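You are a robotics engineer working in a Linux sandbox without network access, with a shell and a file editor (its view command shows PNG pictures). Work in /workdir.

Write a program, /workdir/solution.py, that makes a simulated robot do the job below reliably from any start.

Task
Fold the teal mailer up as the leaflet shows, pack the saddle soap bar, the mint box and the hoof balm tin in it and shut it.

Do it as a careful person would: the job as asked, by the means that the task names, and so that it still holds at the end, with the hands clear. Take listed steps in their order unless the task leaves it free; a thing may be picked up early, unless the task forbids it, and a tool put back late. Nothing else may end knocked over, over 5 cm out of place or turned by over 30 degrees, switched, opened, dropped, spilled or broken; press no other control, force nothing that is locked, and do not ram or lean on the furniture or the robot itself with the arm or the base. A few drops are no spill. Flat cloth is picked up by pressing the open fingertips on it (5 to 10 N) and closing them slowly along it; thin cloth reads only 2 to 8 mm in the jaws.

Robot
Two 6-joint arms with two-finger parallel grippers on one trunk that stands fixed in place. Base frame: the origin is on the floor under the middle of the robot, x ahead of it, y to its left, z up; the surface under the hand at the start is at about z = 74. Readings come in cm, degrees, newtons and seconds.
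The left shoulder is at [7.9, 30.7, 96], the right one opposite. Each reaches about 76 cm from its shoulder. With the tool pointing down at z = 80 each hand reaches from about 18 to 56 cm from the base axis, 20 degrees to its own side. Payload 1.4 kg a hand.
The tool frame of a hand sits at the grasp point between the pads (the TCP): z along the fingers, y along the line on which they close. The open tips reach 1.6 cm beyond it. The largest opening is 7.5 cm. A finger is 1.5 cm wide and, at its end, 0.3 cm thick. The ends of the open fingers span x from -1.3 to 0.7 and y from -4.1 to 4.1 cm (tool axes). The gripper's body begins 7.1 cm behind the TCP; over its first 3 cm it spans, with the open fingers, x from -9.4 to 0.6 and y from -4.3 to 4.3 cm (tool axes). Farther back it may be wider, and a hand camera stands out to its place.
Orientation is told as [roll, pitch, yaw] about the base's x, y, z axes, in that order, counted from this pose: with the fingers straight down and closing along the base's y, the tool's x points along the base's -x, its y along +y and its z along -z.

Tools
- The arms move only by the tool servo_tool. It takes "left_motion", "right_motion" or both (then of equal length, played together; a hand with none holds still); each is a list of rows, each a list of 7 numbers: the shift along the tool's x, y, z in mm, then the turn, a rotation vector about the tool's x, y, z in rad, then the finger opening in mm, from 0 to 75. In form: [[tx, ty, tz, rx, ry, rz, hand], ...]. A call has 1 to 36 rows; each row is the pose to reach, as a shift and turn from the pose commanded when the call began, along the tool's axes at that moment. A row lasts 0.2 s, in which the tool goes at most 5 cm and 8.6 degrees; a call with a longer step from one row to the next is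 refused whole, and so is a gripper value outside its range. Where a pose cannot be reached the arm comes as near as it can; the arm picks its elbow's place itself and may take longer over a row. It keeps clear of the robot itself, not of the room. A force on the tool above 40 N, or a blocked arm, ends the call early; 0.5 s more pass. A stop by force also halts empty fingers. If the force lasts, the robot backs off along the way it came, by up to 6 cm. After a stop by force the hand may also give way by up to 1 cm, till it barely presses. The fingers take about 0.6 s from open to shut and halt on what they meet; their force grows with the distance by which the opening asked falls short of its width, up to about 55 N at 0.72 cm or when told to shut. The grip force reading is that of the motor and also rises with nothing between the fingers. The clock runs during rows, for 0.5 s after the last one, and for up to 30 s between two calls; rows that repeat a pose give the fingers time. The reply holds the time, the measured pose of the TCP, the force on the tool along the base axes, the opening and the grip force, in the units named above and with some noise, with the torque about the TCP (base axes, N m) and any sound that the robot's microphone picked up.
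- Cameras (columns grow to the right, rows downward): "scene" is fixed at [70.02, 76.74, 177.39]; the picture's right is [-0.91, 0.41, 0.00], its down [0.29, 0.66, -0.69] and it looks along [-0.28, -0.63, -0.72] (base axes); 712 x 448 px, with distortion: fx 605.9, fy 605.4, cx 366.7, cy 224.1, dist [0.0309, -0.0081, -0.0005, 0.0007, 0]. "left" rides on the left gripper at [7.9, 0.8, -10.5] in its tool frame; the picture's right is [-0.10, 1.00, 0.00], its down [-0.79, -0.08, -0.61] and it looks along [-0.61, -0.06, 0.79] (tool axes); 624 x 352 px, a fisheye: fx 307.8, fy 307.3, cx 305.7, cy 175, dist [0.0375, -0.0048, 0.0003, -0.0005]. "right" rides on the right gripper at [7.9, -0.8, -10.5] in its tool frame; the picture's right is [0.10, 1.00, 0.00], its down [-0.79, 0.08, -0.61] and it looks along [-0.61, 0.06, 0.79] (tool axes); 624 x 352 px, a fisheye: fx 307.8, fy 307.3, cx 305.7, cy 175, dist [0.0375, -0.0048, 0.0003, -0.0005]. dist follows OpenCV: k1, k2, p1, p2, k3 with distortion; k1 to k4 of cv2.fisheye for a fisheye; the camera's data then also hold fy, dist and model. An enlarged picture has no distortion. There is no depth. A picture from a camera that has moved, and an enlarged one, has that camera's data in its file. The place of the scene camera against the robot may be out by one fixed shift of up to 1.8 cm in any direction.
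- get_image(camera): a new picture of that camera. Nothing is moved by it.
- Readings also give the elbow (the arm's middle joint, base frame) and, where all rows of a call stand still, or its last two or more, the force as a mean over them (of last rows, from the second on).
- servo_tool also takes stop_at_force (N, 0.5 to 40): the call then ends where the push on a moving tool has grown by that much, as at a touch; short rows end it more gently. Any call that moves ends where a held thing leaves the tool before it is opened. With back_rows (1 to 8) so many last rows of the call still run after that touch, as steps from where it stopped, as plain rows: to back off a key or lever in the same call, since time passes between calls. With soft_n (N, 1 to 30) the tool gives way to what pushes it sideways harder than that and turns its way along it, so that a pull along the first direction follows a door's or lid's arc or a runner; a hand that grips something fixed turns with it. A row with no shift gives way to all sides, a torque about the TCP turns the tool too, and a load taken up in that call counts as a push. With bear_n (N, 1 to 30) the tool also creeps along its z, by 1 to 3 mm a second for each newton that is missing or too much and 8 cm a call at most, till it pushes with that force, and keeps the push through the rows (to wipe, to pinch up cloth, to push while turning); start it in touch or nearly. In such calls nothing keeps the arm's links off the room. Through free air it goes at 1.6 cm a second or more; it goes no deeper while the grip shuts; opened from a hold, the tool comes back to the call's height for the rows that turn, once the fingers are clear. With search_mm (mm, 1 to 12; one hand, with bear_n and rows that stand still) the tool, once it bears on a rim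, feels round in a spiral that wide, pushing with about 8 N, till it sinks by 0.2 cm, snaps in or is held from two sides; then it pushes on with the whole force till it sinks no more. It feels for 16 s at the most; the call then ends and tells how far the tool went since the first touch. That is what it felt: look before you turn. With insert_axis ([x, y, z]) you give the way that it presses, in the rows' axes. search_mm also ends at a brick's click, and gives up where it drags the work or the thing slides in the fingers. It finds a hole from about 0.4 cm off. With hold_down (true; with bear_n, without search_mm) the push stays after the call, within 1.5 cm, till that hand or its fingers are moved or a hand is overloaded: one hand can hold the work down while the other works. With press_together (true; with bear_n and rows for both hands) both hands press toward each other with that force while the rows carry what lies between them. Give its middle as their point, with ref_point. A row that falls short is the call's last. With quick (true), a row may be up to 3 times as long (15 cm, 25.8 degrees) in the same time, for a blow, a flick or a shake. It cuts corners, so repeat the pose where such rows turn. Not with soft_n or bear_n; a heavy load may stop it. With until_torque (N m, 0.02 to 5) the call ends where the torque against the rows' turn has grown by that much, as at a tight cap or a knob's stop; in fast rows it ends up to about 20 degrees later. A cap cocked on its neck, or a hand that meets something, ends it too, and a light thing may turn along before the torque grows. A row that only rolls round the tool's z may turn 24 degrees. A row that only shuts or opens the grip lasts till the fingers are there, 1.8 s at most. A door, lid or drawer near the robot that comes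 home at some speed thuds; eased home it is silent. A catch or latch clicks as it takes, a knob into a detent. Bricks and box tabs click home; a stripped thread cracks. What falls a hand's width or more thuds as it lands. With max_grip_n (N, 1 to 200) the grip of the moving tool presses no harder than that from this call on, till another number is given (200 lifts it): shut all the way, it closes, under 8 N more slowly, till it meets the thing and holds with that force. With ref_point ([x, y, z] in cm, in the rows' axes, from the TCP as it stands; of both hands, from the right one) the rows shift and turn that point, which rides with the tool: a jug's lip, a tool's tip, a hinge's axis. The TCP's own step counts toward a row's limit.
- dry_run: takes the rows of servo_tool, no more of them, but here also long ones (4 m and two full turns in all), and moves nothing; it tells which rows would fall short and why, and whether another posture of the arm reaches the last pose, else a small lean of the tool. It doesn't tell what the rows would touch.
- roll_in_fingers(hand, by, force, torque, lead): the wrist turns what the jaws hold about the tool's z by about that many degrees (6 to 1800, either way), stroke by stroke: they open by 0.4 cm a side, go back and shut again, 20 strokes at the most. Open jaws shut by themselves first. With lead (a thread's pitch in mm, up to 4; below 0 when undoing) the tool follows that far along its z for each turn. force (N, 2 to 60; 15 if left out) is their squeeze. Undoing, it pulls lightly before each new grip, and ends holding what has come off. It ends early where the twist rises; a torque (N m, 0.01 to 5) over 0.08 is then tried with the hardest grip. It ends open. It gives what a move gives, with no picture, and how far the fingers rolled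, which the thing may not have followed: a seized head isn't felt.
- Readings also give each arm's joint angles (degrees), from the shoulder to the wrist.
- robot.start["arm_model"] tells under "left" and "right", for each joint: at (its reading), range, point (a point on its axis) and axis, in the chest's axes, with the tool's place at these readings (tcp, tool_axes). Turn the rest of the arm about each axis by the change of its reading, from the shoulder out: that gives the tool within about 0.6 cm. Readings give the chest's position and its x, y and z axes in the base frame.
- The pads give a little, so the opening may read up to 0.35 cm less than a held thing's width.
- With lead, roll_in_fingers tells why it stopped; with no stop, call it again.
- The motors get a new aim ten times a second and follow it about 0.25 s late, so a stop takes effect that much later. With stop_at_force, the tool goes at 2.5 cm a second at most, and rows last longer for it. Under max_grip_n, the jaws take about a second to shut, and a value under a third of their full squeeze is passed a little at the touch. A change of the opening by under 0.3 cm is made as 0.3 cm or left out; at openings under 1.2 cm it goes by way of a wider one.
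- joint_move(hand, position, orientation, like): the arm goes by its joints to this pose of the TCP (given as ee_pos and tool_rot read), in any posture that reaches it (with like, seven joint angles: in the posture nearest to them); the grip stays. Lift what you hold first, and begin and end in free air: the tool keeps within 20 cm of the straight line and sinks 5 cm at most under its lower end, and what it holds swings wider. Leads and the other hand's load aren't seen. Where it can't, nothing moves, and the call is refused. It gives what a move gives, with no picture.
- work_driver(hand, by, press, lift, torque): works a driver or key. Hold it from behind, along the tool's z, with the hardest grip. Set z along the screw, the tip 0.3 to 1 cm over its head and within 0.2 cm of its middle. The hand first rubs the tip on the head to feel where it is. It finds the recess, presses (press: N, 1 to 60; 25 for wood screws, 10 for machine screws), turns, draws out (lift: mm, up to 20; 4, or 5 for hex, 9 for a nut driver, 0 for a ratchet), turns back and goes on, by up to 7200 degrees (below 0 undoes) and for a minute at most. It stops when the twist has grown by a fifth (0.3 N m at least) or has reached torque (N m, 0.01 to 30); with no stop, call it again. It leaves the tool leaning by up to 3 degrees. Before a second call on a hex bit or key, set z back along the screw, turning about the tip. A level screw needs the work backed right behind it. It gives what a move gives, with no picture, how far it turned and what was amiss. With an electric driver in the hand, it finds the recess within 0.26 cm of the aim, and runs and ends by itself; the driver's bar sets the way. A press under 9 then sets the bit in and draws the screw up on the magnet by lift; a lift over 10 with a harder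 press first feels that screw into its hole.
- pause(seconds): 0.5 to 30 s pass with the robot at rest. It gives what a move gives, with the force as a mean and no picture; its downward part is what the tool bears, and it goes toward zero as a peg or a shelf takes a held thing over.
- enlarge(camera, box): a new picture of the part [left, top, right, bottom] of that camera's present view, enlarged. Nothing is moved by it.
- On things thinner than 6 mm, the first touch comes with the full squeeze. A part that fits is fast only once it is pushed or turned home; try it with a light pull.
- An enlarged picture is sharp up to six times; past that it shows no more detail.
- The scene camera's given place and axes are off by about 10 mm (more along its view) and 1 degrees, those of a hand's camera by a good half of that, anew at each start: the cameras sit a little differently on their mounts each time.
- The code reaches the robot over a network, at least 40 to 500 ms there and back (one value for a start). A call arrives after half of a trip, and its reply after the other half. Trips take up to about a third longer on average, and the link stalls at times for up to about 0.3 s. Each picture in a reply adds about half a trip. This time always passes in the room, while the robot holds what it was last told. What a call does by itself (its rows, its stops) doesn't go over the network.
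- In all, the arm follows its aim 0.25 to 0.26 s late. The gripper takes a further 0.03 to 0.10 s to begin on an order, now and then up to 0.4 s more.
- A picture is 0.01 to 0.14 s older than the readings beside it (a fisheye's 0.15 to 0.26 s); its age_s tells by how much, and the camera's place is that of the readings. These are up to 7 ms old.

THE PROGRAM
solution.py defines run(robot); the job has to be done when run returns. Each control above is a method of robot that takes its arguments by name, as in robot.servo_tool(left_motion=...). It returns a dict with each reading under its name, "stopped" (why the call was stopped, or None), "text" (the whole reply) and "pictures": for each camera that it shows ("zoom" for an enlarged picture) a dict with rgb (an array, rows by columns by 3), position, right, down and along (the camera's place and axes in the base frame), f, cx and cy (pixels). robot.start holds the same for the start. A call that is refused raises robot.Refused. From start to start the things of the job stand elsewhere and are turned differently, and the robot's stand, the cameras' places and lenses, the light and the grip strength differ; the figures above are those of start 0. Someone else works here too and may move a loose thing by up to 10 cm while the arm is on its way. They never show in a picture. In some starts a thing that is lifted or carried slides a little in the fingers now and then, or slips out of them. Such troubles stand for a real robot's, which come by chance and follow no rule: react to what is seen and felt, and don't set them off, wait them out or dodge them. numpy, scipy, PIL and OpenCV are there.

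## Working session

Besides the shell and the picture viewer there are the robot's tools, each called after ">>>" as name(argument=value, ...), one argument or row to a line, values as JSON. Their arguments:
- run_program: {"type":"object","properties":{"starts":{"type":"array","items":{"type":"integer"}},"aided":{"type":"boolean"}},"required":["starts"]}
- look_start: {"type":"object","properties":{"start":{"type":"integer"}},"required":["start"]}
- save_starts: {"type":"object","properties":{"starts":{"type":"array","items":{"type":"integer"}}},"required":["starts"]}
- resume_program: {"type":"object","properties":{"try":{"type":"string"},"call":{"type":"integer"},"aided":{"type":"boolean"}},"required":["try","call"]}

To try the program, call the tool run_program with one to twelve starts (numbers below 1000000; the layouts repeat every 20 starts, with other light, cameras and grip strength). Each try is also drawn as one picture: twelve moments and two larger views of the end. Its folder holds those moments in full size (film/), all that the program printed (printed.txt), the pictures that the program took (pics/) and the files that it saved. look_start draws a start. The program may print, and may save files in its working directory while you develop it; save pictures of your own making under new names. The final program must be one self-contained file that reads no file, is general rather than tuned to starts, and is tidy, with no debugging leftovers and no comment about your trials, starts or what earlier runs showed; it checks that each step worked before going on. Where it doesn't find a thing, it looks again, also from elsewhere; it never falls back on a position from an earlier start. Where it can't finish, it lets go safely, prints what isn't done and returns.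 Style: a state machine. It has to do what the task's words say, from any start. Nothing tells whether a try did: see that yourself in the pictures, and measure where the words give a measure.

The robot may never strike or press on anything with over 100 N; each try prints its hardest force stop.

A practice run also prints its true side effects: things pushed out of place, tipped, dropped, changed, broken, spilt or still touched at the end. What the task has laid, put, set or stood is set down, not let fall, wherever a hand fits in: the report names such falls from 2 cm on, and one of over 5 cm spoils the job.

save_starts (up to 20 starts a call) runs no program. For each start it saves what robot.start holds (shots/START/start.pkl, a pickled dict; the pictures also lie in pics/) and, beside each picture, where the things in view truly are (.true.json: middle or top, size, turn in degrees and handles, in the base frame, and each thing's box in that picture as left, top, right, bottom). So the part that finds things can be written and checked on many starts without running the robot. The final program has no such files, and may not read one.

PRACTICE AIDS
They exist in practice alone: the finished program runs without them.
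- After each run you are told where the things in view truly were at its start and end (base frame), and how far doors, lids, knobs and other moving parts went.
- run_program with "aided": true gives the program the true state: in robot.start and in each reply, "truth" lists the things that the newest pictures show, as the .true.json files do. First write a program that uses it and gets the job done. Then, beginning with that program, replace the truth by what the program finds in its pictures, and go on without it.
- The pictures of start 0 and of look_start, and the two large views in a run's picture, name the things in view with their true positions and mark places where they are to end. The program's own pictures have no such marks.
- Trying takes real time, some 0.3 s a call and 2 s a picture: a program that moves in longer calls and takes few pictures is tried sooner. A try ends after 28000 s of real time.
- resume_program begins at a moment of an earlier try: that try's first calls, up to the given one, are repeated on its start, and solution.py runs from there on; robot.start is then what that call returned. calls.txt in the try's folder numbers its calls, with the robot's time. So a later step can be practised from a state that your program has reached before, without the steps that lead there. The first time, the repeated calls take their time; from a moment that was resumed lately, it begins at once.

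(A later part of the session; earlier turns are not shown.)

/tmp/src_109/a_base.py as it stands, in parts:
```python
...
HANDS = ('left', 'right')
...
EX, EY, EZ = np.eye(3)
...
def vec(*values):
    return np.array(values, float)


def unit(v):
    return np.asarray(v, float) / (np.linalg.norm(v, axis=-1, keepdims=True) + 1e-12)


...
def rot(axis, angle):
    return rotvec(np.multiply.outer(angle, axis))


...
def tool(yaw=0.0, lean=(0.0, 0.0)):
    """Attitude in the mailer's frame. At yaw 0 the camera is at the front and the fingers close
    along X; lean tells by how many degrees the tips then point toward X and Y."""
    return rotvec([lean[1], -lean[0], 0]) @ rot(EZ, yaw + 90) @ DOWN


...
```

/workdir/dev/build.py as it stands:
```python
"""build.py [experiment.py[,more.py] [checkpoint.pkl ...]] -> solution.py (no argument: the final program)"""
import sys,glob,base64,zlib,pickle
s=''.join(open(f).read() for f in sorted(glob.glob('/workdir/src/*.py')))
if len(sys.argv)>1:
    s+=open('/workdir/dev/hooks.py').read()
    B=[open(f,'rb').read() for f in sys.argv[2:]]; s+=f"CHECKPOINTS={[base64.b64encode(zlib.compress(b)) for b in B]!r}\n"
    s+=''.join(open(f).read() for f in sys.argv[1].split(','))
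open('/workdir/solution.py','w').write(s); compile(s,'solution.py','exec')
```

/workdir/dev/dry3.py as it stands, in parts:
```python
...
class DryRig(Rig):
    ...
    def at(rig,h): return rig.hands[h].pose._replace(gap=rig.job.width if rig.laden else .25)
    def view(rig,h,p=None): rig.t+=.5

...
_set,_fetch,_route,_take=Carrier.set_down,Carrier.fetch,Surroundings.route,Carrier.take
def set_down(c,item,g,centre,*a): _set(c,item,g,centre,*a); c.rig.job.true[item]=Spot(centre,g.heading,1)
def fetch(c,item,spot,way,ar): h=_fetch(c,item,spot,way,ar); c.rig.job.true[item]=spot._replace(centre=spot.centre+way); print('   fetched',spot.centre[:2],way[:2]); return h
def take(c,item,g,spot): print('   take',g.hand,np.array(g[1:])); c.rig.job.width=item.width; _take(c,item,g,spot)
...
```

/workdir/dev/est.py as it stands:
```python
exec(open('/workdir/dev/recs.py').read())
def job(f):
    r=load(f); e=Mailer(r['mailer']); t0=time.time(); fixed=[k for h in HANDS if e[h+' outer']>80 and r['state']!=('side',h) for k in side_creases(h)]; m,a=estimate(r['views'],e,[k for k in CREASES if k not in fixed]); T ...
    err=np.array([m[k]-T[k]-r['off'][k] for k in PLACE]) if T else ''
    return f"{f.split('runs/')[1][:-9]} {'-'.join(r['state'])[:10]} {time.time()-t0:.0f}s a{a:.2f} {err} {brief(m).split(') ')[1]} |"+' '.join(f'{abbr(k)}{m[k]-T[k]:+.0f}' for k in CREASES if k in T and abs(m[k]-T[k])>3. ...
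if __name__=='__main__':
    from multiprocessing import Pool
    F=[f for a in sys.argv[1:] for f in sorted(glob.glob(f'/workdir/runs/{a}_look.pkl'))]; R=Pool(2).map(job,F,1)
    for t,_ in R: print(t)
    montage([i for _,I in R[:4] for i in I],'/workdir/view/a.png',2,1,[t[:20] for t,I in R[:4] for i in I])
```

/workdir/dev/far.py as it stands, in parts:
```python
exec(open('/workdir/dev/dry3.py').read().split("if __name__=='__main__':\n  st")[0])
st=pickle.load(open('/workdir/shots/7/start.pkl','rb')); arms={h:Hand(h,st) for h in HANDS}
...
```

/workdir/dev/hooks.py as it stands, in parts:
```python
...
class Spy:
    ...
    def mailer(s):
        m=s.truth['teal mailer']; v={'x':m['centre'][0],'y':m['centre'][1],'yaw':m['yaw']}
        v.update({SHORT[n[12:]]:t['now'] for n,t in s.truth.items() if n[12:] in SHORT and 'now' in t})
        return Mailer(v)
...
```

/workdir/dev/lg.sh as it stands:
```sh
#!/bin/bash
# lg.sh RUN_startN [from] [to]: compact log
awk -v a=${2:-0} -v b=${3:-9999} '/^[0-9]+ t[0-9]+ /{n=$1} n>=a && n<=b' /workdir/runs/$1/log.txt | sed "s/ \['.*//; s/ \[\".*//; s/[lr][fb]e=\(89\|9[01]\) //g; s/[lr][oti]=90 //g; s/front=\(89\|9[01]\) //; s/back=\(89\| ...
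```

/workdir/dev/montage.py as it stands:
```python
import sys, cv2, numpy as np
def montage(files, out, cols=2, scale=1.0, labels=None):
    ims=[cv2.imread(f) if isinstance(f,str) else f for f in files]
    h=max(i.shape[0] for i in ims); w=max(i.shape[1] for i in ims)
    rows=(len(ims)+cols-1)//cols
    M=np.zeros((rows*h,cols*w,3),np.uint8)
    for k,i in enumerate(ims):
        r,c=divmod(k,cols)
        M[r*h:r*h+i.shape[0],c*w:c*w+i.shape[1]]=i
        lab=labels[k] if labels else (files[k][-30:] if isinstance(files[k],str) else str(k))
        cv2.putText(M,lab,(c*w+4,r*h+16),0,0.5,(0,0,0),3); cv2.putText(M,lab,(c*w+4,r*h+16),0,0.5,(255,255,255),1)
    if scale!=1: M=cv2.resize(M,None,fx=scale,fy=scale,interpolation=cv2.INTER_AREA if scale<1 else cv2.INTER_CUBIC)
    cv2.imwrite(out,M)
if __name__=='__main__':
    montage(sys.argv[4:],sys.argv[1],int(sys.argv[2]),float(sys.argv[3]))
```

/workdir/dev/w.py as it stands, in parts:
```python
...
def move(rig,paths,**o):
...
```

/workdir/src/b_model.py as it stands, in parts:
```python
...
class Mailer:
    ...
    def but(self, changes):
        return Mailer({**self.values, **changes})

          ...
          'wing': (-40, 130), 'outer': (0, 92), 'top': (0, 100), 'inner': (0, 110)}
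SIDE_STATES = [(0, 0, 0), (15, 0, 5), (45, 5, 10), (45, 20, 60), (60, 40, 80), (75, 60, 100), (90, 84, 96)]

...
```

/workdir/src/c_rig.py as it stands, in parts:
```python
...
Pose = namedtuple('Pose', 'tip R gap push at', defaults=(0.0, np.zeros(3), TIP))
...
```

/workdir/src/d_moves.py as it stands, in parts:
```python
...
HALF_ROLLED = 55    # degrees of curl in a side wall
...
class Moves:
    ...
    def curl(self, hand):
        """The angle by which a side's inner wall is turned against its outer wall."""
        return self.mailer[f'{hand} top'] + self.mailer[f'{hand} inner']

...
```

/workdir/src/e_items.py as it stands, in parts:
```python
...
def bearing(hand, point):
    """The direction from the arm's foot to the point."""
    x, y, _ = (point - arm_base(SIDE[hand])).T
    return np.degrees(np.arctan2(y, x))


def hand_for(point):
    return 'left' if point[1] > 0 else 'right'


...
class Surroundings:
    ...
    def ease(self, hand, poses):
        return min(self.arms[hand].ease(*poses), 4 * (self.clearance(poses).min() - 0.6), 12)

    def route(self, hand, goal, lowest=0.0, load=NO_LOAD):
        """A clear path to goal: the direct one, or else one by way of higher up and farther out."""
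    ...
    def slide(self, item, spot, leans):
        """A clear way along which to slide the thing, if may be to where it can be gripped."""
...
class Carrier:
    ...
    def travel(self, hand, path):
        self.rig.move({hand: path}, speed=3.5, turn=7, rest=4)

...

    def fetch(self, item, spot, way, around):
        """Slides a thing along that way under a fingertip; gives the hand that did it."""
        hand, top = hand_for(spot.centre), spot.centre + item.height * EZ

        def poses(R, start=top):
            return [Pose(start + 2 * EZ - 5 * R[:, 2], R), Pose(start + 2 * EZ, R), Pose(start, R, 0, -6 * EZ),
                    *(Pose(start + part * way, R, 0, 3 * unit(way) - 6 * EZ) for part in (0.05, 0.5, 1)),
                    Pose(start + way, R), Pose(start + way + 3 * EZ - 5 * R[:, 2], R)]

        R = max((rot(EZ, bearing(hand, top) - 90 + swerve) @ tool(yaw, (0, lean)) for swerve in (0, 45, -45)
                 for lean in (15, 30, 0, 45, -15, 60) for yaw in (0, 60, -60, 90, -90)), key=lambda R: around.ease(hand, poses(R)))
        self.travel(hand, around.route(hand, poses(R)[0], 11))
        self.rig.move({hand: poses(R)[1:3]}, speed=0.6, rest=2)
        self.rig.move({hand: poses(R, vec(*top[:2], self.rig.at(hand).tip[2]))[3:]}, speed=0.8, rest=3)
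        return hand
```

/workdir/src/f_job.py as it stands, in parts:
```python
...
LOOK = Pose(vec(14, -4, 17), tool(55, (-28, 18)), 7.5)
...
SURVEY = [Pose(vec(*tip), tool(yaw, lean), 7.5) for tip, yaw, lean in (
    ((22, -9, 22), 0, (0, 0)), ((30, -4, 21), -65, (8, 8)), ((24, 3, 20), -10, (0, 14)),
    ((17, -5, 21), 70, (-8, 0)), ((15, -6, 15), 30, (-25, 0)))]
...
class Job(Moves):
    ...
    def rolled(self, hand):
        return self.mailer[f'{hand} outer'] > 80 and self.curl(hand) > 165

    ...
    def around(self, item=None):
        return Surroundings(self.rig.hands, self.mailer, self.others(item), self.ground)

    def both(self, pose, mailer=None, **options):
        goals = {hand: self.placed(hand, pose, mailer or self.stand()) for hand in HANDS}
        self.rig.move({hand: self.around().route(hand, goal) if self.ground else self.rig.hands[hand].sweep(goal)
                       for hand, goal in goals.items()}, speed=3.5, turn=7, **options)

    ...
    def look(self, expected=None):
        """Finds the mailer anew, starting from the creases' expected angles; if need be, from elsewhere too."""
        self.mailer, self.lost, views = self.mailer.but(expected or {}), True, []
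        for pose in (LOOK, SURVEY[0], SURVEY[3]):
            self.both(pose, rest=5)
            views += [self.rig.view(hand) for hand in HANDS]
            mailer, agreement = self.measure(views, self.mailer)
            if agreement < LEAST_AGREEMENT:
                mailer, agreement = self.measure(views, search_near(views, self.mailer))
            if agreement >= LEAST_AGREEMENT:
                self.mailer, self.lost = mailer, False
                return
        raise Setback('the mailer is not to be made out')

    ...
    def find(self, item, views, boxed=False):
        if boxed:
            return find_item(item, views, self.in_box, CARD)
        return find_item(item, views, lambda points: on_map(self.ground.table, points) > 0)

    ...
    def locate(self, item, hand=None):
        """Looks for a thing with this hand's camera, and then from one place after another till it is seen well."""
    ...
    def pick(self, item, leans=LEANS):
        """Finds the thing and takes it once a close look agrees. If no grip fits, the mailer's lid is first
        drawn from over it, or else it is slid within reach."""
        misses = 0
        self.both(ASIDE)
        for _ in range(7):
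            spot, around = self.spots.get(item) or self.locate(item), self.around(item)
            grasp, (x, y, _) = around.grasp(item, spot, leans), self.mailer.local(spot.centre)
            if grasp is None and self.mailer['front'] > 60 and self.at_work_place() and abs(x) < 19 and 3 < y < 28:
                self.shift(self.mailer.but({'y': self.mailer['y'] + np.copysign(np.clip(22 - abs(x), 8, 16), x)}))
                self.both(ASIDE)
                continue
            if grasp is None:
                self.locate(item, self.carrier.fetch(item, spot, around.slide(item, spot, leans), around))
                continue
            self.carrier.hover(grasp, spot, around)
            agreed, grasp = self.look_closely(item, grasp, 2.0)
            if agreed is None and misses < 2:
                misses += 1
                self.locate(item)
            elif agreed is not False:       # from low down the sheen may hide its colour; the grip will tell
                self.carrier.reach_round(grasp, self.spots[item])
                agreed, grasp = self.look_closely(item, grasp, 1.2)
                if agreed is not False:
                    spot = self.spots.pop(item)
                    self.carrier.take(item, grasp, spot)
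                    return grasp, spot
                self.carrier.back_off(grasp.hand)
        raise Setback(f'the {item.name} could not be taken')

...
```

>>> resume_program(
  try="122_start54",
  call=275,
  aided=true,
)

```text
start 54: the program ran to its end; ended at 782 s after 17 calls; force stops 0; side effects: none; picture: runs/130_start54/film.png
truly, at the start (base frame, cm): teal mailer middle [25.6, 11.7, 74.1], turned -61.0 degrees; saddle soap bar middle [40.1, 39.2, 74.9], turned 44.0 degrees; teal mailer inside top [25.9, 11.9, 74.3], turned -61.0 degrees; mint box middle [56.0, 42.5, 74.8], turned -89.0 degrees; hoof balm tin middle [21.3, -24.8, 74.9], turned -38.0 degrees; teal mailer right outer wall middle [31.6, 0.7, 74.1], turned to -0.0 degrees (shut 90.0, open 0.0); teal mailer right front ear middle [23.9, -2.1, 74.1], turned to -0.0 degrees (shut 90.0, open 0.0); teal mailer right wall top middle [33.3, -2.3, 74.1], turned to -0.0 degrees (shut 90.0, open 0.0); teal mailer right inner wall middle [34.9, -5.3, 74.1], turned to -0.0 degrees (shut 90.0, open 0.0); teal mailer front wall middle [18.3, 7.7, 74.1], turned to 0.0 degrees (shut 90.0, open 0.0); teal mailer right back ear middle [38.1, 5.8, 74.1], turned to 0.0 degrees (shut 90.0, open 0.0); teal mailer back wall middle [32.8, 15.7, 74.1], turned to -0.0 degrees (shut 90.0, open 0.0); teal mailer right lid wing middle [45.0, 10.4, 74.1], turned to 0.0 degrees (shut 90.0, open 0.0); teal mailer left lid wing middle [34.8, 28.8, 74.1], turned to 0.0 degrees (shut 90.0, open 0.0); teal mailer left front ear middle [13.0, 17.6, 74.1], turned to -0.0 degrees (shut 90.0, open 0.0); teal mailer left back ear middle [27.2, 25.5, 74.1], turned to 0.0 degrees (shut 90.0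, open 0.0)
truly, at the end (base frame, cm): teal mailer middle [38.6, 0.7, 74.1], turned -92.0 degrees; saddle soap bar middle [40.0, 5.0, 75.2], turned -1.0 degrees; teal mailer inside top [39.0, 0.7, 74.3], turned -92.0 degrees; mint box middle [50.6, 42.9, 76.0], turned -92.0 degrees; hoof balm tin middle [21.3, -24.8, 74.9], turned -38.0 degrees; teal mailer right wall top middle [38.3, -8.3, 80.5], turned to 80.2 degrees (shut 90.0, open 0.0); teal mailer right lid wing middle [47.0, -10.1, 84.0], turned to 8.2 degrees (shut 90.0, open 0.0); teal mailer right outer wall middle [38.3, -8.6, 77.3], turned to 89.6 degrees (shut 90.0, open 0.0); teal mailer right inner wall middle [38.3, -7.9, 77.5], turned to 99.0 degrees (shut 90.0, open 0.0); teal mailer lid middle [47.6, 0.4, 83.7], turned to -48.3 degrees (shut 90.0, open 0.0); teal mailer front wall middle [33.4, 0.9, 77.3], turned to 89.8 degrees (shut 90.0, open 0.0); teal mailer back wall middle [43.8, 0.5, 77.3], turned to 89.2 degrees (shut 90.0, open 0.0); teal mailer tuck flap middle [53.5, 0.2, 88.8], turned to 0.0 degrees (shut 90.0, open 0.0); teal mailer left lid wing middle [48.0, 10.9, 83.7], turned to 1.0 degrees (shut 90.0, open 0.0); teal mailer left wall top middle [38.9, 9.7, 80.5], turned to 81.1 degrees (shut 90.0, open 0.0); teal mailer left inner wall middle [38.9, 9.4, 77.5], turned to 98.2 degrees (shut 90.0, open 0.0)
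truly, parts that move: teal mailer right outer wall turns from 90 (shut) to 0 (open) degrees: -0 at the start, -0 to 90.6 on the way, 89.6 at the end; teal mailer right front ear turns from 90 (shut) to 0 (open) degrees: -0 at the start, -34.4 to 168.1 on the way, 89.5 at the end; teal mailer right wall top turns from 90 (shut) to 0 (open) degrees: -0 at the start, -0 to 99.2 on the way, 80.2 at the end; teal mailer right inner wall turns from 90 (shut) to 0 (open) degrees: -0 at the start, -0 to 105.8 on the way, 99 at the end; teal mailer front wall turns from 90 (shut) to 0 (open) degrees: 0 at the start, 0 to 148.6 on the way, 89.8 at the end; teal mailer right back ear turns from 90 (shut) to 0 (open) degrees: 0 at the start, -62.9 to 150.4 on the way, 89.5 at the end; teal mailer back wall turns from 90 (shut) to 0 (open) degrees: -0 at the start, -0.2 to 156.5 on the way, 89.2 at the end; teal mailer right lid wing turns from 90 (shut) to 0 (open) degrees: 0 at the start, 0 to 25.2 on the way, 8.2 at the end
```

```bash
cd /workdir; cat runs/130_start54/log.txt | cut -c1-200; ls runs/130_start54/pics | head -30; python3 dev/montage.py view/a.png 3 0.65 $(ls runs/130_start54/pics/*left.png | tail -9 | head -6)
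```

```text
275 t753 pack mint box
fetch [57.   41.85 75.7 ] [-11.74   2.49   0.  ] [[-0.27, -0.93, 0.25], [-0.95, 0.3, 0.06], [-0.13, -0.22, -0.97]]
    278 [55.65 41.86 82.73] [-0.09  0.3   0.2 ] ([56.0, 42.5, 74.8], -89.0)
    280 [55.95 41.96 75.3 ] [-1.05  0.11 -0.4 ] ([56.0, 42.5, 74.8], -89.0)
    282 [55.7  41.93 75.13] [-0.72 -0.04 -0.17] ([56.0, 42.5, 74.8], -89.0)
    284 [53.55 42.43 75.1 ] [-0.52 -0.04 -0.2 ] ([53.9, 43.0, 74.8], -89.0)
    286 [48.82 42.57 73.61] [-2.31 -0.53 -1.69] ([50.6, 42.9, 76.0], -92.0)
    288 [42.92 43.8  73.7 ] [-2.34 -0.55 -1.6 ] ([50.6, 42.9, 76.0], -92.0)
    290 [44.4  44.16 74.83] [-0.86 -0.18 -0.47] ([50.6, 42.9, 76.0], -92.0)
    292 [43.89 43.92 83.1 ] [-0.12 -0.13 -0.03] ([50.6, 42.9, 76.0], -92.0)
323_right.json
323_right.png
327_left.json
327_left.png
329_left.json
329_left.png
331_left.json
331_left.png
333_left.json
333_left.png
335_left.json
335_left.png
337_left.json
337_left.png
339_left.json
339_left.png
341_left.json
341_left.png
```

View /workdir/view/a.png

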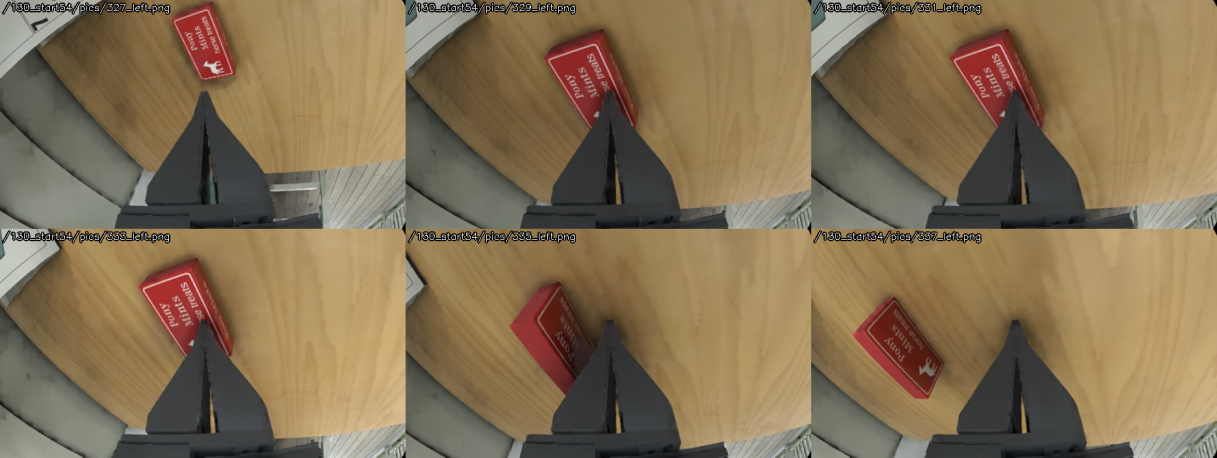

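```bash
cd /workdir; export OMP_NUM_THREADS=1; python3 - <<'E'
p='src/e_items.py'; s=open(p).read()
a=s.index('    def fetch(self, item, spot, way, around):')
s=s[:a]+'''    def fetch(self, item, spot, way, around, look):
        """Slides a thing along that way under a fingertip, which presses behind its middle so as not to tip it.
        look(hand) finds the thing from close by. Gives the hand that did it."""
        hand, behind = hand_for(spot.centre), item.height * EZ - 1.4 * unit(way)

        def poses(R, start=spot.centre + behind):
            return [Pose(start + 2 * EZ - 5 * R[:, 2], R), Pose(start + 2 * EZ, R), Pose(start, R, 0, -6 * EZ),
                    *(Pose(start + part * way, R, 0, 3 * unit(way) - 6 * EZ) for part in (0.05, 0.5, 1)),
                    Pose(start + way, R), Pose(start + way + 3 * EZ - 5 * R[:, 2], R)]

        R = max((rot(EZ, bearing(hand, spot.centre) - 90 + swerve) @ tool(yaw, (0, lean)) for swerve in (0, 45, -45)
                 for lean in (15, 30, 0, 45, -15, 60) for yaw in (0, 60, -60, 90, -90)), key=lambda R: around.ease(hand, poses(R)))
        self.travel(hand, around.route(hand, poses(R)[0], 11))
        centre = (look(hand) or spot).centre
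        if np.linalg.norm(centre - spot.centre) < 3:
            self.rig.move({hand: poses(R, centre + behind)[1:3]}, speed=0.6, rest=2)
            self.rig.move({hand: poses(R, vec(*(centre + behind)[:2], self.rig.at(hand).tip[2]))[3:]}, speed=0.8, rest=3)
        return hand
'''
open(p,'w').write(s)
p='src/f_job.py'; s=open(p).read()
s=s.replace('''                self.locate(item, self.carrier.fetch(item, spot, around.slide(item, spot, leans), around))
''','''                self.locate(item, self.carrier.fetch(item, spot, around.slide(item, spot, leans), around,
                                                     lambda hand: self.find(item, [self.rig.view(hand)])))
''')
open(p,'w').write(s)
p='dev/dry3.py'; s=open(p).read()
s=s.replace('def fetch(c,item,spot,way,ar): h=_fetch(c,item,spot,way,ar);','def fetch(c,item,spot,way,ar,l): h=_fetch(c,item,spot,way,ar,l);')
open(p,'w').write(s)
E
cat > dev/o.py <<'E'
COUNT=1; TRACE=('fetch',); SNAP='l'; WATCH=()
E
python3 dev/build.py dev/w.py,dev/o.py runs/122_start54/ck_275.pkl; python3 dev/est.py '125_start61/rec_*' '12[89]_start61/rec_*' | cut -c1-220
```

```text
125_start61/rec_240 ears-right 6s a0.66 [ 0.08 -0.14  0.31] front=88 back=70 lid=-45 lfe=97 lbe=98 rfe=90 rbe=90 rw=9 ro=90 rt=90 ri=90 |rbe+7 ro+38 rt+50 ri+21
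125_start61/rec_251 lock-right 6s a0.72 [ 0.06 -0.1   0.45] front=88 back=72 lid=-45 lfe=97 lbe=98 rfe=90 rbe=94 rw=9 ro=94 rt=90 ri=106 |ro+42 rt+51 ri+36
125_start61/rec_261 shift 6s a0.70 [ 0.09 -0.1   0.2 ] front=88 back=82 lid=-45 lfe=97 lbe=99 rfe=90 rbe=23 rw=10 ro=95 rt=90 ri=106 |rbe-68 ro+50 rt+50 ri+37
125_start61/rec_314 side-right 7s a0.75 [ 0.05 -0.03  0.16] front=88 back=82 lid=-46 lfe=98 lbe=98 rfe=95 rbe=85 rw=9 ro=53 rt=31 ri=85 |rfe+5 rt-9 ri+14
128_start61/rec_312 side-right 8s a0.81 [ 0.07 -0.   -0.41] front=90 back=84 lid=-45 lfe=98 lbe=99 rfe=90 rbe=90 rw=9 ro=92 rt=91 ri=90 |rt+17 ri-15
129_start61/rec_303 side-right 8s a0.77 [ 0.09 -0.15  0.18] front=88 back=84 lid=-47 lfe=98 lbe=99 rfe=65 rbe=51 rw=10 ro=53 rt=30 ri=84 |rfe-25 rbe-35 rt-11 ri+12
129_start61/rec_323 side-right 8s a0.81 [ 0.15  0.   -0.24] front=89 back=84 lid=-47 lfe=98 lbe=99 rfe=90 rbe=90 rw=9 ro=92 rt=68 ri=90 |rt-7 ri-14
129_start61/rec_341 side-right 7s a0.79 [ 0.05 -0.    0.19] front=89 back=89 lid=-46 lfe=99 lbe=100 rfe=90 rbe=90 rw=9 ro=91 rt=90 ri=90 |
129_start61/rec_367 side-left 6s a0.79 [0.07 0.   0.23] front=89 back=89 lid=-46 lfe=89 lbe=90 lo=92 lt=85 li=90 rfe=90 rbe=90 rw=8 ro=90 rt=90 ri=90 |lt+7 li-11
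```

>>> resume_program(
  try="122_start54",
  call=275,
  aided=true,
)

```text
start 54: the program ran to its end; ended at 821 s after 28 calls; force stops 0; side effects: none; picture: runs/131_start54/film.png
truly, at the start (base frame, cm): teal mailer middle [25.6, 11.7, 74.1], turned -61.0 degrees; saddle soap bar middle [40.1, 39.2, 74.9], turned 44.0 degrees; teal mailer inside top [25.9, 11.9, 74.3], turned -61.0 degrees; mint box middle [56.0, 42.5, 74.8], turned -89.0 degrees; hoof balm tin middle [21.3, -24.8, 74.9], turned -38.0 degrees; teal mailer right outer wall middle [31.6, 0.7, 74.1], turned to -0.0 degrees (shut 90.0, open 0.0); teal mailer right front ear middle [23.9, -2.1, 74.1], turned to -0.0 degrees (shut 90.0, open 0.0); teal mailer right wall top middle [33.3, -2.3, 74.1], turned to -0.0 degrees (shut 90.0, open 0.0); teal mailer right inner wall middle [34.9, -5.3, 74.1], turned to -0.0 degrees (shut 90.0, open 0.0); teal mailer front wall middle [18.3, 7.7, 74.1], turned to 0.0 degrees (shut 90.0, open 0.0); teal mailer right back ear middle [38.1, 5.8, 74.1], turned to 0.0 degrees (shut 90.0, open 0.0); teal mailer back wall middle [32.8, 15.7, 74.1], turned to -0.0 degrees (shut 90.0, open 0.0); teal mailer right lid wing middle [45.0, 10.4, 74.1], turned to 0.0 degrees (shut 90.0, open 0.0); teal mailer left lid wing middle [34.8, 28.8, 74.1], turned to 0.0 degrees (shut 90.0, open 0.0); teal mailer left front ear middle [13.0, 17.6, 74.1], turned to -0.0 degrees (shut 90.0, open 0.0); teal mailer left back ear middle [27.2, 25.5, 74.1], turned to 0.0 degrees (shut 90.0, open 0.0)
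truly, at the end (base frame, cm): teal mailer middle [38.6, 0.7, 74.1], turned -92.0 degrees; saddle soap bar middle [40.0, 5.1, 75.2], turned -1.0 degrees; teal mailer inside top [39.0, 0.7, 74.3], turned -92.0 degrees; mint box middle [39.8, 0.0, 75.1], turned 178.0 degrees; hoof balm tin middle [21.3, -24.8, 74.9], turned -38.0 degrees; teal mailer right wall top middle [38.3, -8.3, 80.5], turned to 80.2 degrees (shut 90.0, open 0.0); teal mailer left wall top middle [39.0, 9.7, 80.5], turned to 81.1 degrees (shut 90.0, open 0.0); teal mailer right lid wing middle [47.1, -10.0, 84.0], turned to 8.2 degrees (shut 90.0, open 0.0); teal mailer right outer wall middle [38.3, -8.6, 77.3], turned to 89.6 degrees (shut 90.0, open 0.0); teal mailer right inner wall middle [38.4, -7.9, 77.5], turned to 99.0 degrees (shut 90.0, open 0.0); teal mailer left outer wall middle [39.0, 10.1, 77.3], turned to 89.6 degrees (shut 90.0, open 0.0); teal mailer left inner wall middle [38.9, 9.4, 77.5], turned to 98.2 degrees (shut 90.0, open 0.0); teal mailer left lid wing middle [48.0, 10.9, 83.7], turned to 1.0 degrees (shut 90.0, open 0.0); teal mailer front wall middle [33.5, 0.9, 77.3], turned to 89.8 degrees (shut 90.0, open 0.0); teal mailer lid middle [47.7, 0.4, 83.7], turned to -48.2 degrees (shut 90.0, open 0.0); teal mailer back wall middle [43.8, 0.6, 77.3], turned to 89.2 degrees (shut 90.0, open 0.0)
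truly, parts that move: teal mailer right outer wall turns from 90 (shut) to 0 (open) degrees: -0 at the start, -0 to 89.6 on the way, 89.6 at the end; teal mailer right front ear turns from 90 (shut) to 0 (open) degrees: -0 at the start, -0 to -0 on the way, -0 at the end; teal mailer right wall top turns from 90 (shut) to 0 (open) degrees: -0 at the start, -0 to 80.2 on the way, 80.2 at the end; teal mailer right inner wall turns from 90 (shut) to 0 (open) degrees: -0 at the start, -0 to 99 on the way, 99 at the end; teal mailer front wall turns from 90 (shut) to 0 (open) degrees: 0 at the start, 0 to 89.8 on the way, 89.8 at the end; teal mailer right back ear turns from 90 (shut) to 0 (open) degrees: 0 at the start, 0 to 0 on the way, 0 at the end; teal mailer back wall turns from 90 (shut) to 0 (open) degrees: -0 at the start, -0 to 89.2 on the way, 89.2 at the end; teal mailer right lid wing turns from 90 (shut) to 0 (open) degrees: 0 at the start, 0 to 8.2 on the way, 8.2 at the end
```

```bash
cd /workdir; export OMP_NUM_THREADS=1; sed -i 's/(45, 20, 60), (60, 40, 80), (75, 60, 100), (90, 84, 96)\]/(45, 20, 60), (52, 40, 70), (60, 40, 80), (75, 60, 100), (90, 82, 98)]/' src/b_model.py; python3 dev/est.py '125_start61/rec_*' '12[89]_start61/rec_*' | cut -c1-220; grep -h -A3 " side " runs/122_start{55,56,59,60,62,63}/log.txt | grep -E "saw" | sed 's/.*M([^)]*)//; s/\[[^]]*\]//' | grep -oE "[lr](o|t|i)[=+-][0-9-]+|\|" | tr '\n' ' ' | sed 's/| /|/g' | cut -c1-1500
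```

```text
125_start61/rec_240 ears-right 6s a0.66 [ 0.08 -0.14  0.31] front=88 back=70 lid=-45 lfe=97 lbe=98 rfe=90 rbe=90 rw=9 ro=90 rt=90 ri=90 |rbe+7 ro+38 rt+50 ri+21
125_start61/rec_251 lock-right 6s a0.72 [ 0.06 -0.1   0.45] front=88 back=72 lid=-45 lfe=97 lbe=98 rfe=90 rbe=94 rw=9 ro=94 rt=90 ri=106 |ro+42 rt+51 ri+36
125_start61/rec_261 shift 6s a0.70 [ 0.09 -0.1   0.2 ] front=88 back=82 lid=-45 lfe=97 lbe=99 rfe=90 rbe=23 rw=10 ro=95 rt=90 ri=106 |rbe-68 ro+50 rt+50 ri+37
125_start61/rec_314 side-right 7s a0.76 [ 0.02 -0.03  0.1 ] front=88 back=82 lid=-46 lfe=98 lbe=98 rfe=95 rbe=85 rw=9 ro=53 rt=36 ri=76 |rfe+5 rt-4 ri+5
128_start61/rec_312 side-right 7s a0.81 [ 0.07 -0.   -0.41] front=90 back=84 lid=-45 lfe=98 lbe=99 rfe=90 rbe=90 rw=9 ro=92 rt=91 ri=90 |rt+17 ri-15
129_start61/rec_303 side-right 7s a0.77 [ 0.08 -0.15  0.21] front=88 back=84 lid=-47 lfe=98 lbe=98 rfe=65 rbe=51 rw=9 ro=53 rt=66 ri=45 |rfe-24 rbe-35 rt+25 ri-26
129_start61/rec_323 side-right 8s a0.81 [ 0.15  0.   -0.24] front=89 back=84 lid=-47 lfe=98 lbe=99 rfe=90 rbe=90 rw=9 ro=92 rt=68 ri=90 |rt-7 ri-14
129_start61/rec_341 side-right 7s a0.79 [ 0.05 -0.    0.19] front=89 back=89 lid=-46 lfe=99 lbe=100 rfe=90 rbe=90 rw=9 ro=91 rt=90 ri=90 |
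129_start61/rec_367 side-left 5s a0.79 [0.07 0.   0.23] front=89 back=89 lid=-46 lfe=89 lbe=90 lo=92 lt=85 li=90 rfe=90 rbe=90 rw=8 ro=90 rt=90 ri=90 |lt+7 li-11
ro=91 rt=90 ri=90 |rt+12 ri-10 lo=53 lt=82 li=33 ro=91 rt=90 ri=90 |lt+27 li-28 rt+7 ri-5 lo=54 lt=27 li=92 ro=91 rt=90 ri=90 |lt-27 li+29 rt+7 ri-5 lo=53 lt=15 li=104 ro=91 rt=90 ri=90 |lt-39 li+42 rt+7 ri-5 lo=54 lt=98 li=15 ro=91 rt=90 ri=90 |lt+44 li-48 rt+7 ri-5 lo=90 lt=90 li=90 ro=91 rt=90 ri=90 |lt+11 li-10 rt+6 ri-5 li=4 ro=53 rt=25 ri=80 |rt-10 ri+11 li=5 ro=52 rt=91 ri=11 |rt+56 ri-59 lo=43 lt=79 ro=48 rt=95 ri=90 |lo+42 lt+78 rt+62 ri+22 lo=43 lt=79 ro=48 rt=95 ri=90 |lo+42 lt+78 rt+62 ri+22 ro=90 rt=90 ri=90 |rt+10 ri-9 lo=48 lt=20 li=24 ro=90 rt=90 ri=90 |lt-17 li+19 rt+10 ri-9 lo=90 lt=90 li=90 ro=90 rt=90 ri=90 |lt+10 li-10 rt+10 ri-9 lo=54 lt=23 li=91 |lt-25 li+26 lo=53 lt=24 li=91 |lt-23 li+24 lo=53 lt=34 li=81 |lt-13 li+14 lo=55 lt=49 li=63 |ro=90 rt=90 ri=90 |rt+8 ri-8 lo=48 lt=38 ro=90 rt=90 ri=90 |rt+8 ri-8 lo=90 lt=90 li=90 ro=90 rt=90 ri=90 |lt+10 li-9 rt+8 ri-8 ro=53 rt=24 ri=87 |rt-19 ri+19 ro=49 rt=36 ri=80 |rt-6 ri+9 ro=42 rt=38 ri=83 |ri+12 lo=3 ro=53 rt=54 ri=59 |rt+11 ri-12 ro=43 rt=53 ri=61 |rt+12 ri-10 lo=61 lt=91 ro=97 rt=95 ri=90 |lo+60 lt+90 ro+48 rt+53 ri+19 lo=61 lt=91 ro=97 rt=95 ri=90 |lo+60 lt+90 ro+48 rt+53 ri+19 lo=4 lt=8 ro=73 rt=75 ri=100 |lt+7 ro+25 rt+33 ri+29 
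```

```bash
cd /workdir; export OMP_NUM_THREADS=1; sed "s/fixed=\[k for h in HANDS if .* for k in side_creases(h)\]/fixed=[]/" dev/est.py > /tmp/est2.py; python3 /tmp/est2.py '125_start61/rec_2*' | cut -c1-220; dev/lg.sh 125_start61 | grep -v "^ [0-9]\|^ M(" | head -20
```

```text
125_start61/rec_240 ears-right 7s a0.69 [ 0.05 -0.07  0.2 ] front=88 back=70 lid=-45 lfe=97 lbe=99 rfe=90 rbe=93 rw=9 ro=53 rt=55 ri=55 |rbe+10 rt+15 ri-14
125_start61/rec_251 lock-right 7s a0.72 [ 0.07 -0.14  0.53] front=88 back=72 lid=-45 lfe=96 lbe=98 rfe=90 rbe=23 rw=9 ro=95 rt=90 ri=106 |rbe-69 ro+43 rt+51 ri+37
125_start61/rec_261 shift 7s a0.74 [ 0.09 -0.08  0.11] front=88 back=82 lid=-45 lfe=97 lbe=99 rfe=90 rbe=17 rw=9 ro=48 rt=86 ri=114 |rbe-74 rt+46 ri+45
 ! 234 stopped in row 8 (right hand): the held thing left the tool
 saw a0.68 M(39.7,-0.7,-94) front=88 back=70 lid=-45 lfe=97 lbe=98 rbe=94 rw=9 ro=94 ri=106 | [ 0.07 -0.09 0.25] rbe+11 ro+42 rt+50 ri+36
240 t654 lock right
 saw a0.72 M(39.1,-3.3,-94) front=88 back=72 lid=-45 lfe=96 lbe=98 rbe=23 rw=9 ro=95 ri=106 | [ 0.07 -0.14 0.53] rbe-69 ro+43 rt+51 ri+37
251 t684 shift
 saw a0.74 M(38.7,-0.1,-91) front=88 back=82 lid=-45 lfe=97 lbe=99 rbe=17 rw=9 ro=48 rt=86 ri=114 | [ 0.09 -0.08 0.11] rbe-74 rt+46 ri+45
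261 t712 side right
 saw a0.75 M(38.9,0.1,-90) front=88 back=82 lid=-46 lfe=98 lbe=98 rfe=95 rbe=85 rw=9 ro=53 rt=31 ri=85 | [ 0.05 -0.03 0.16] rt-9 ri+14
```

View /workdir/view/a.png

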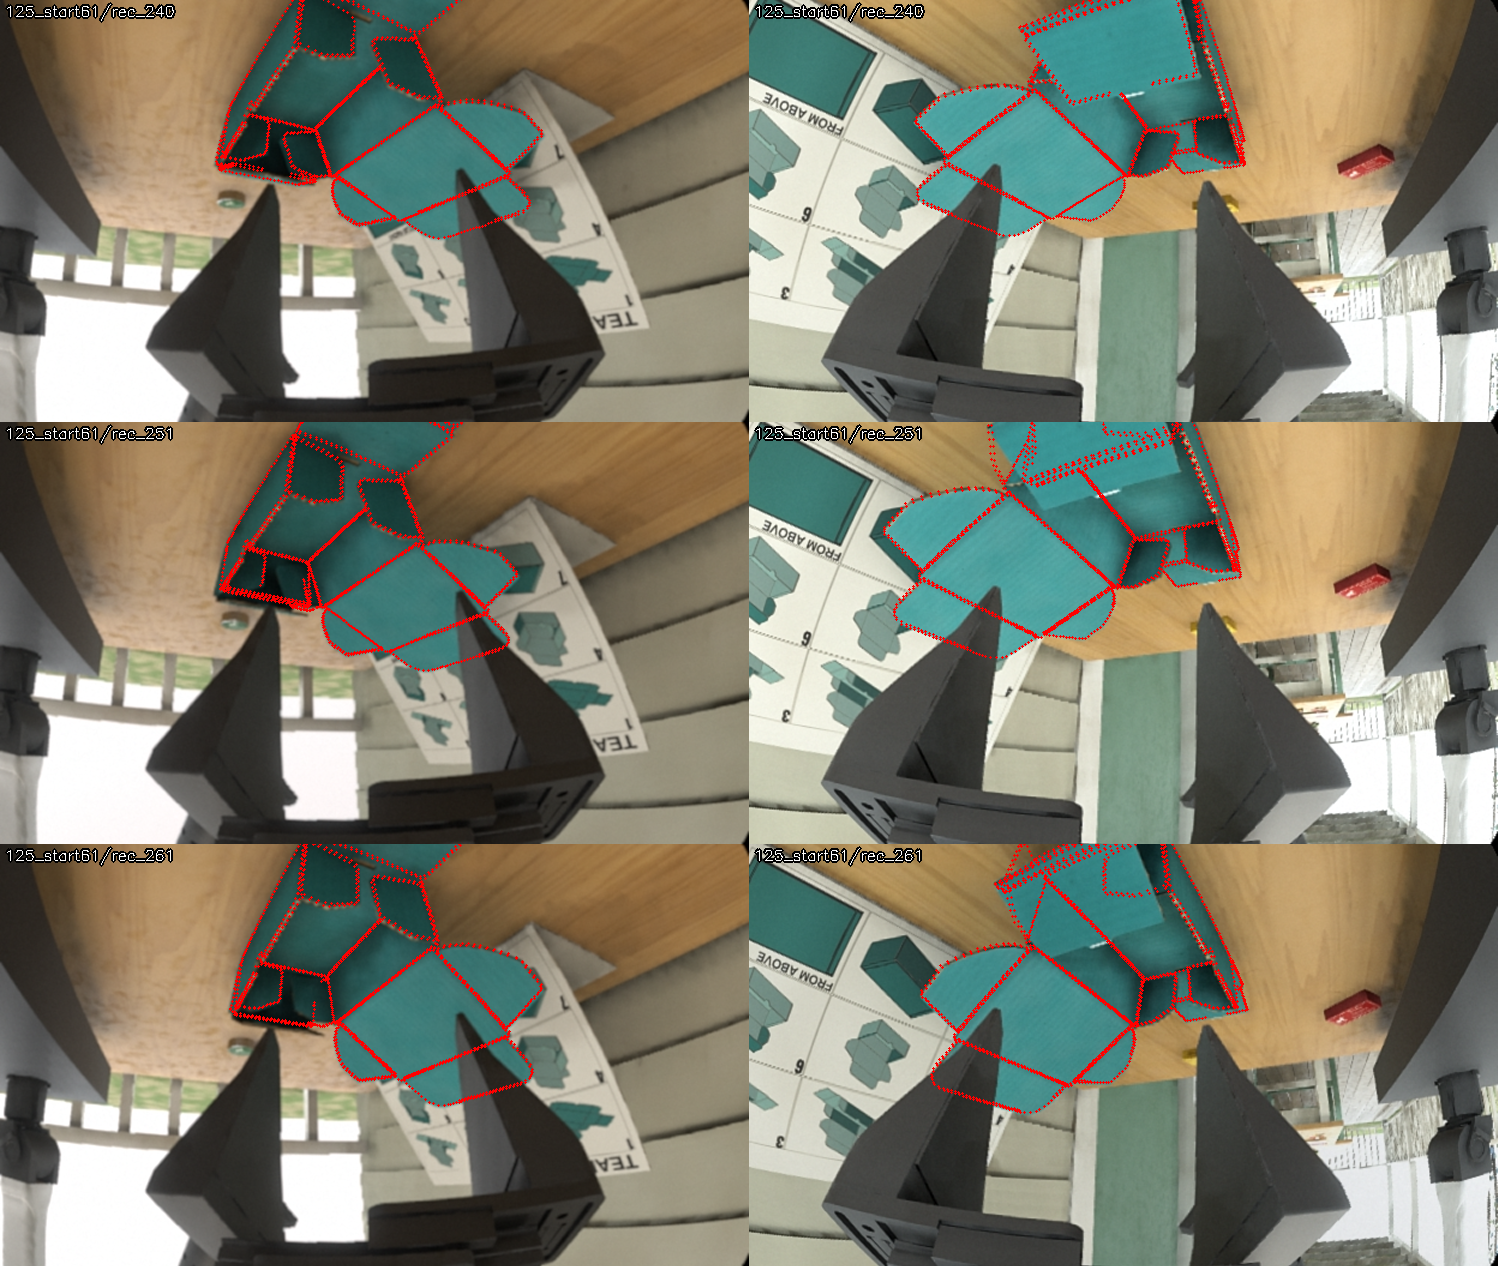

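```bash
cd /workdir; export OMP_NUM_THREADS=1; python3 - <<'E'
p='src/f_job.py'; s=open(p).read()
s=s.replace('''        self.mailer, self.lost, views = self.mailer.but(expected or {}), True, []
        for pose in (LOOK, SURVEY[0], SURVEY[3]):
            self.both(pose, rest=5)
            views += [self.rig.view(hand) for hand in HANDS]
            mailer,''','''        self.mailer, self.lost, views = self.mailer.but(expected or {}), True, []
        loose_side = any(self.curl(hand) > HALF_ROLLED for hand in set(HANDS) - self.locked)
        for poses in ([SURVEY[0]] * loose_side + [LOOK], [SURVEY[2 * loose_side]], [SURVEY[3]]):
            for pose in poses:
                self.both(pose, rest=5)
                views += [self.rig.view(hand) for hand in HANDS]
            mailer,''')
s=s.replace("self.curl(hand) > 165","self.curl(hand) > 150")
open(p,'w').write(s)
E
echo "" > dev/o.py; python3 dev/build.py dev/w.py,dev/o.py
```

```text
(no output)
```

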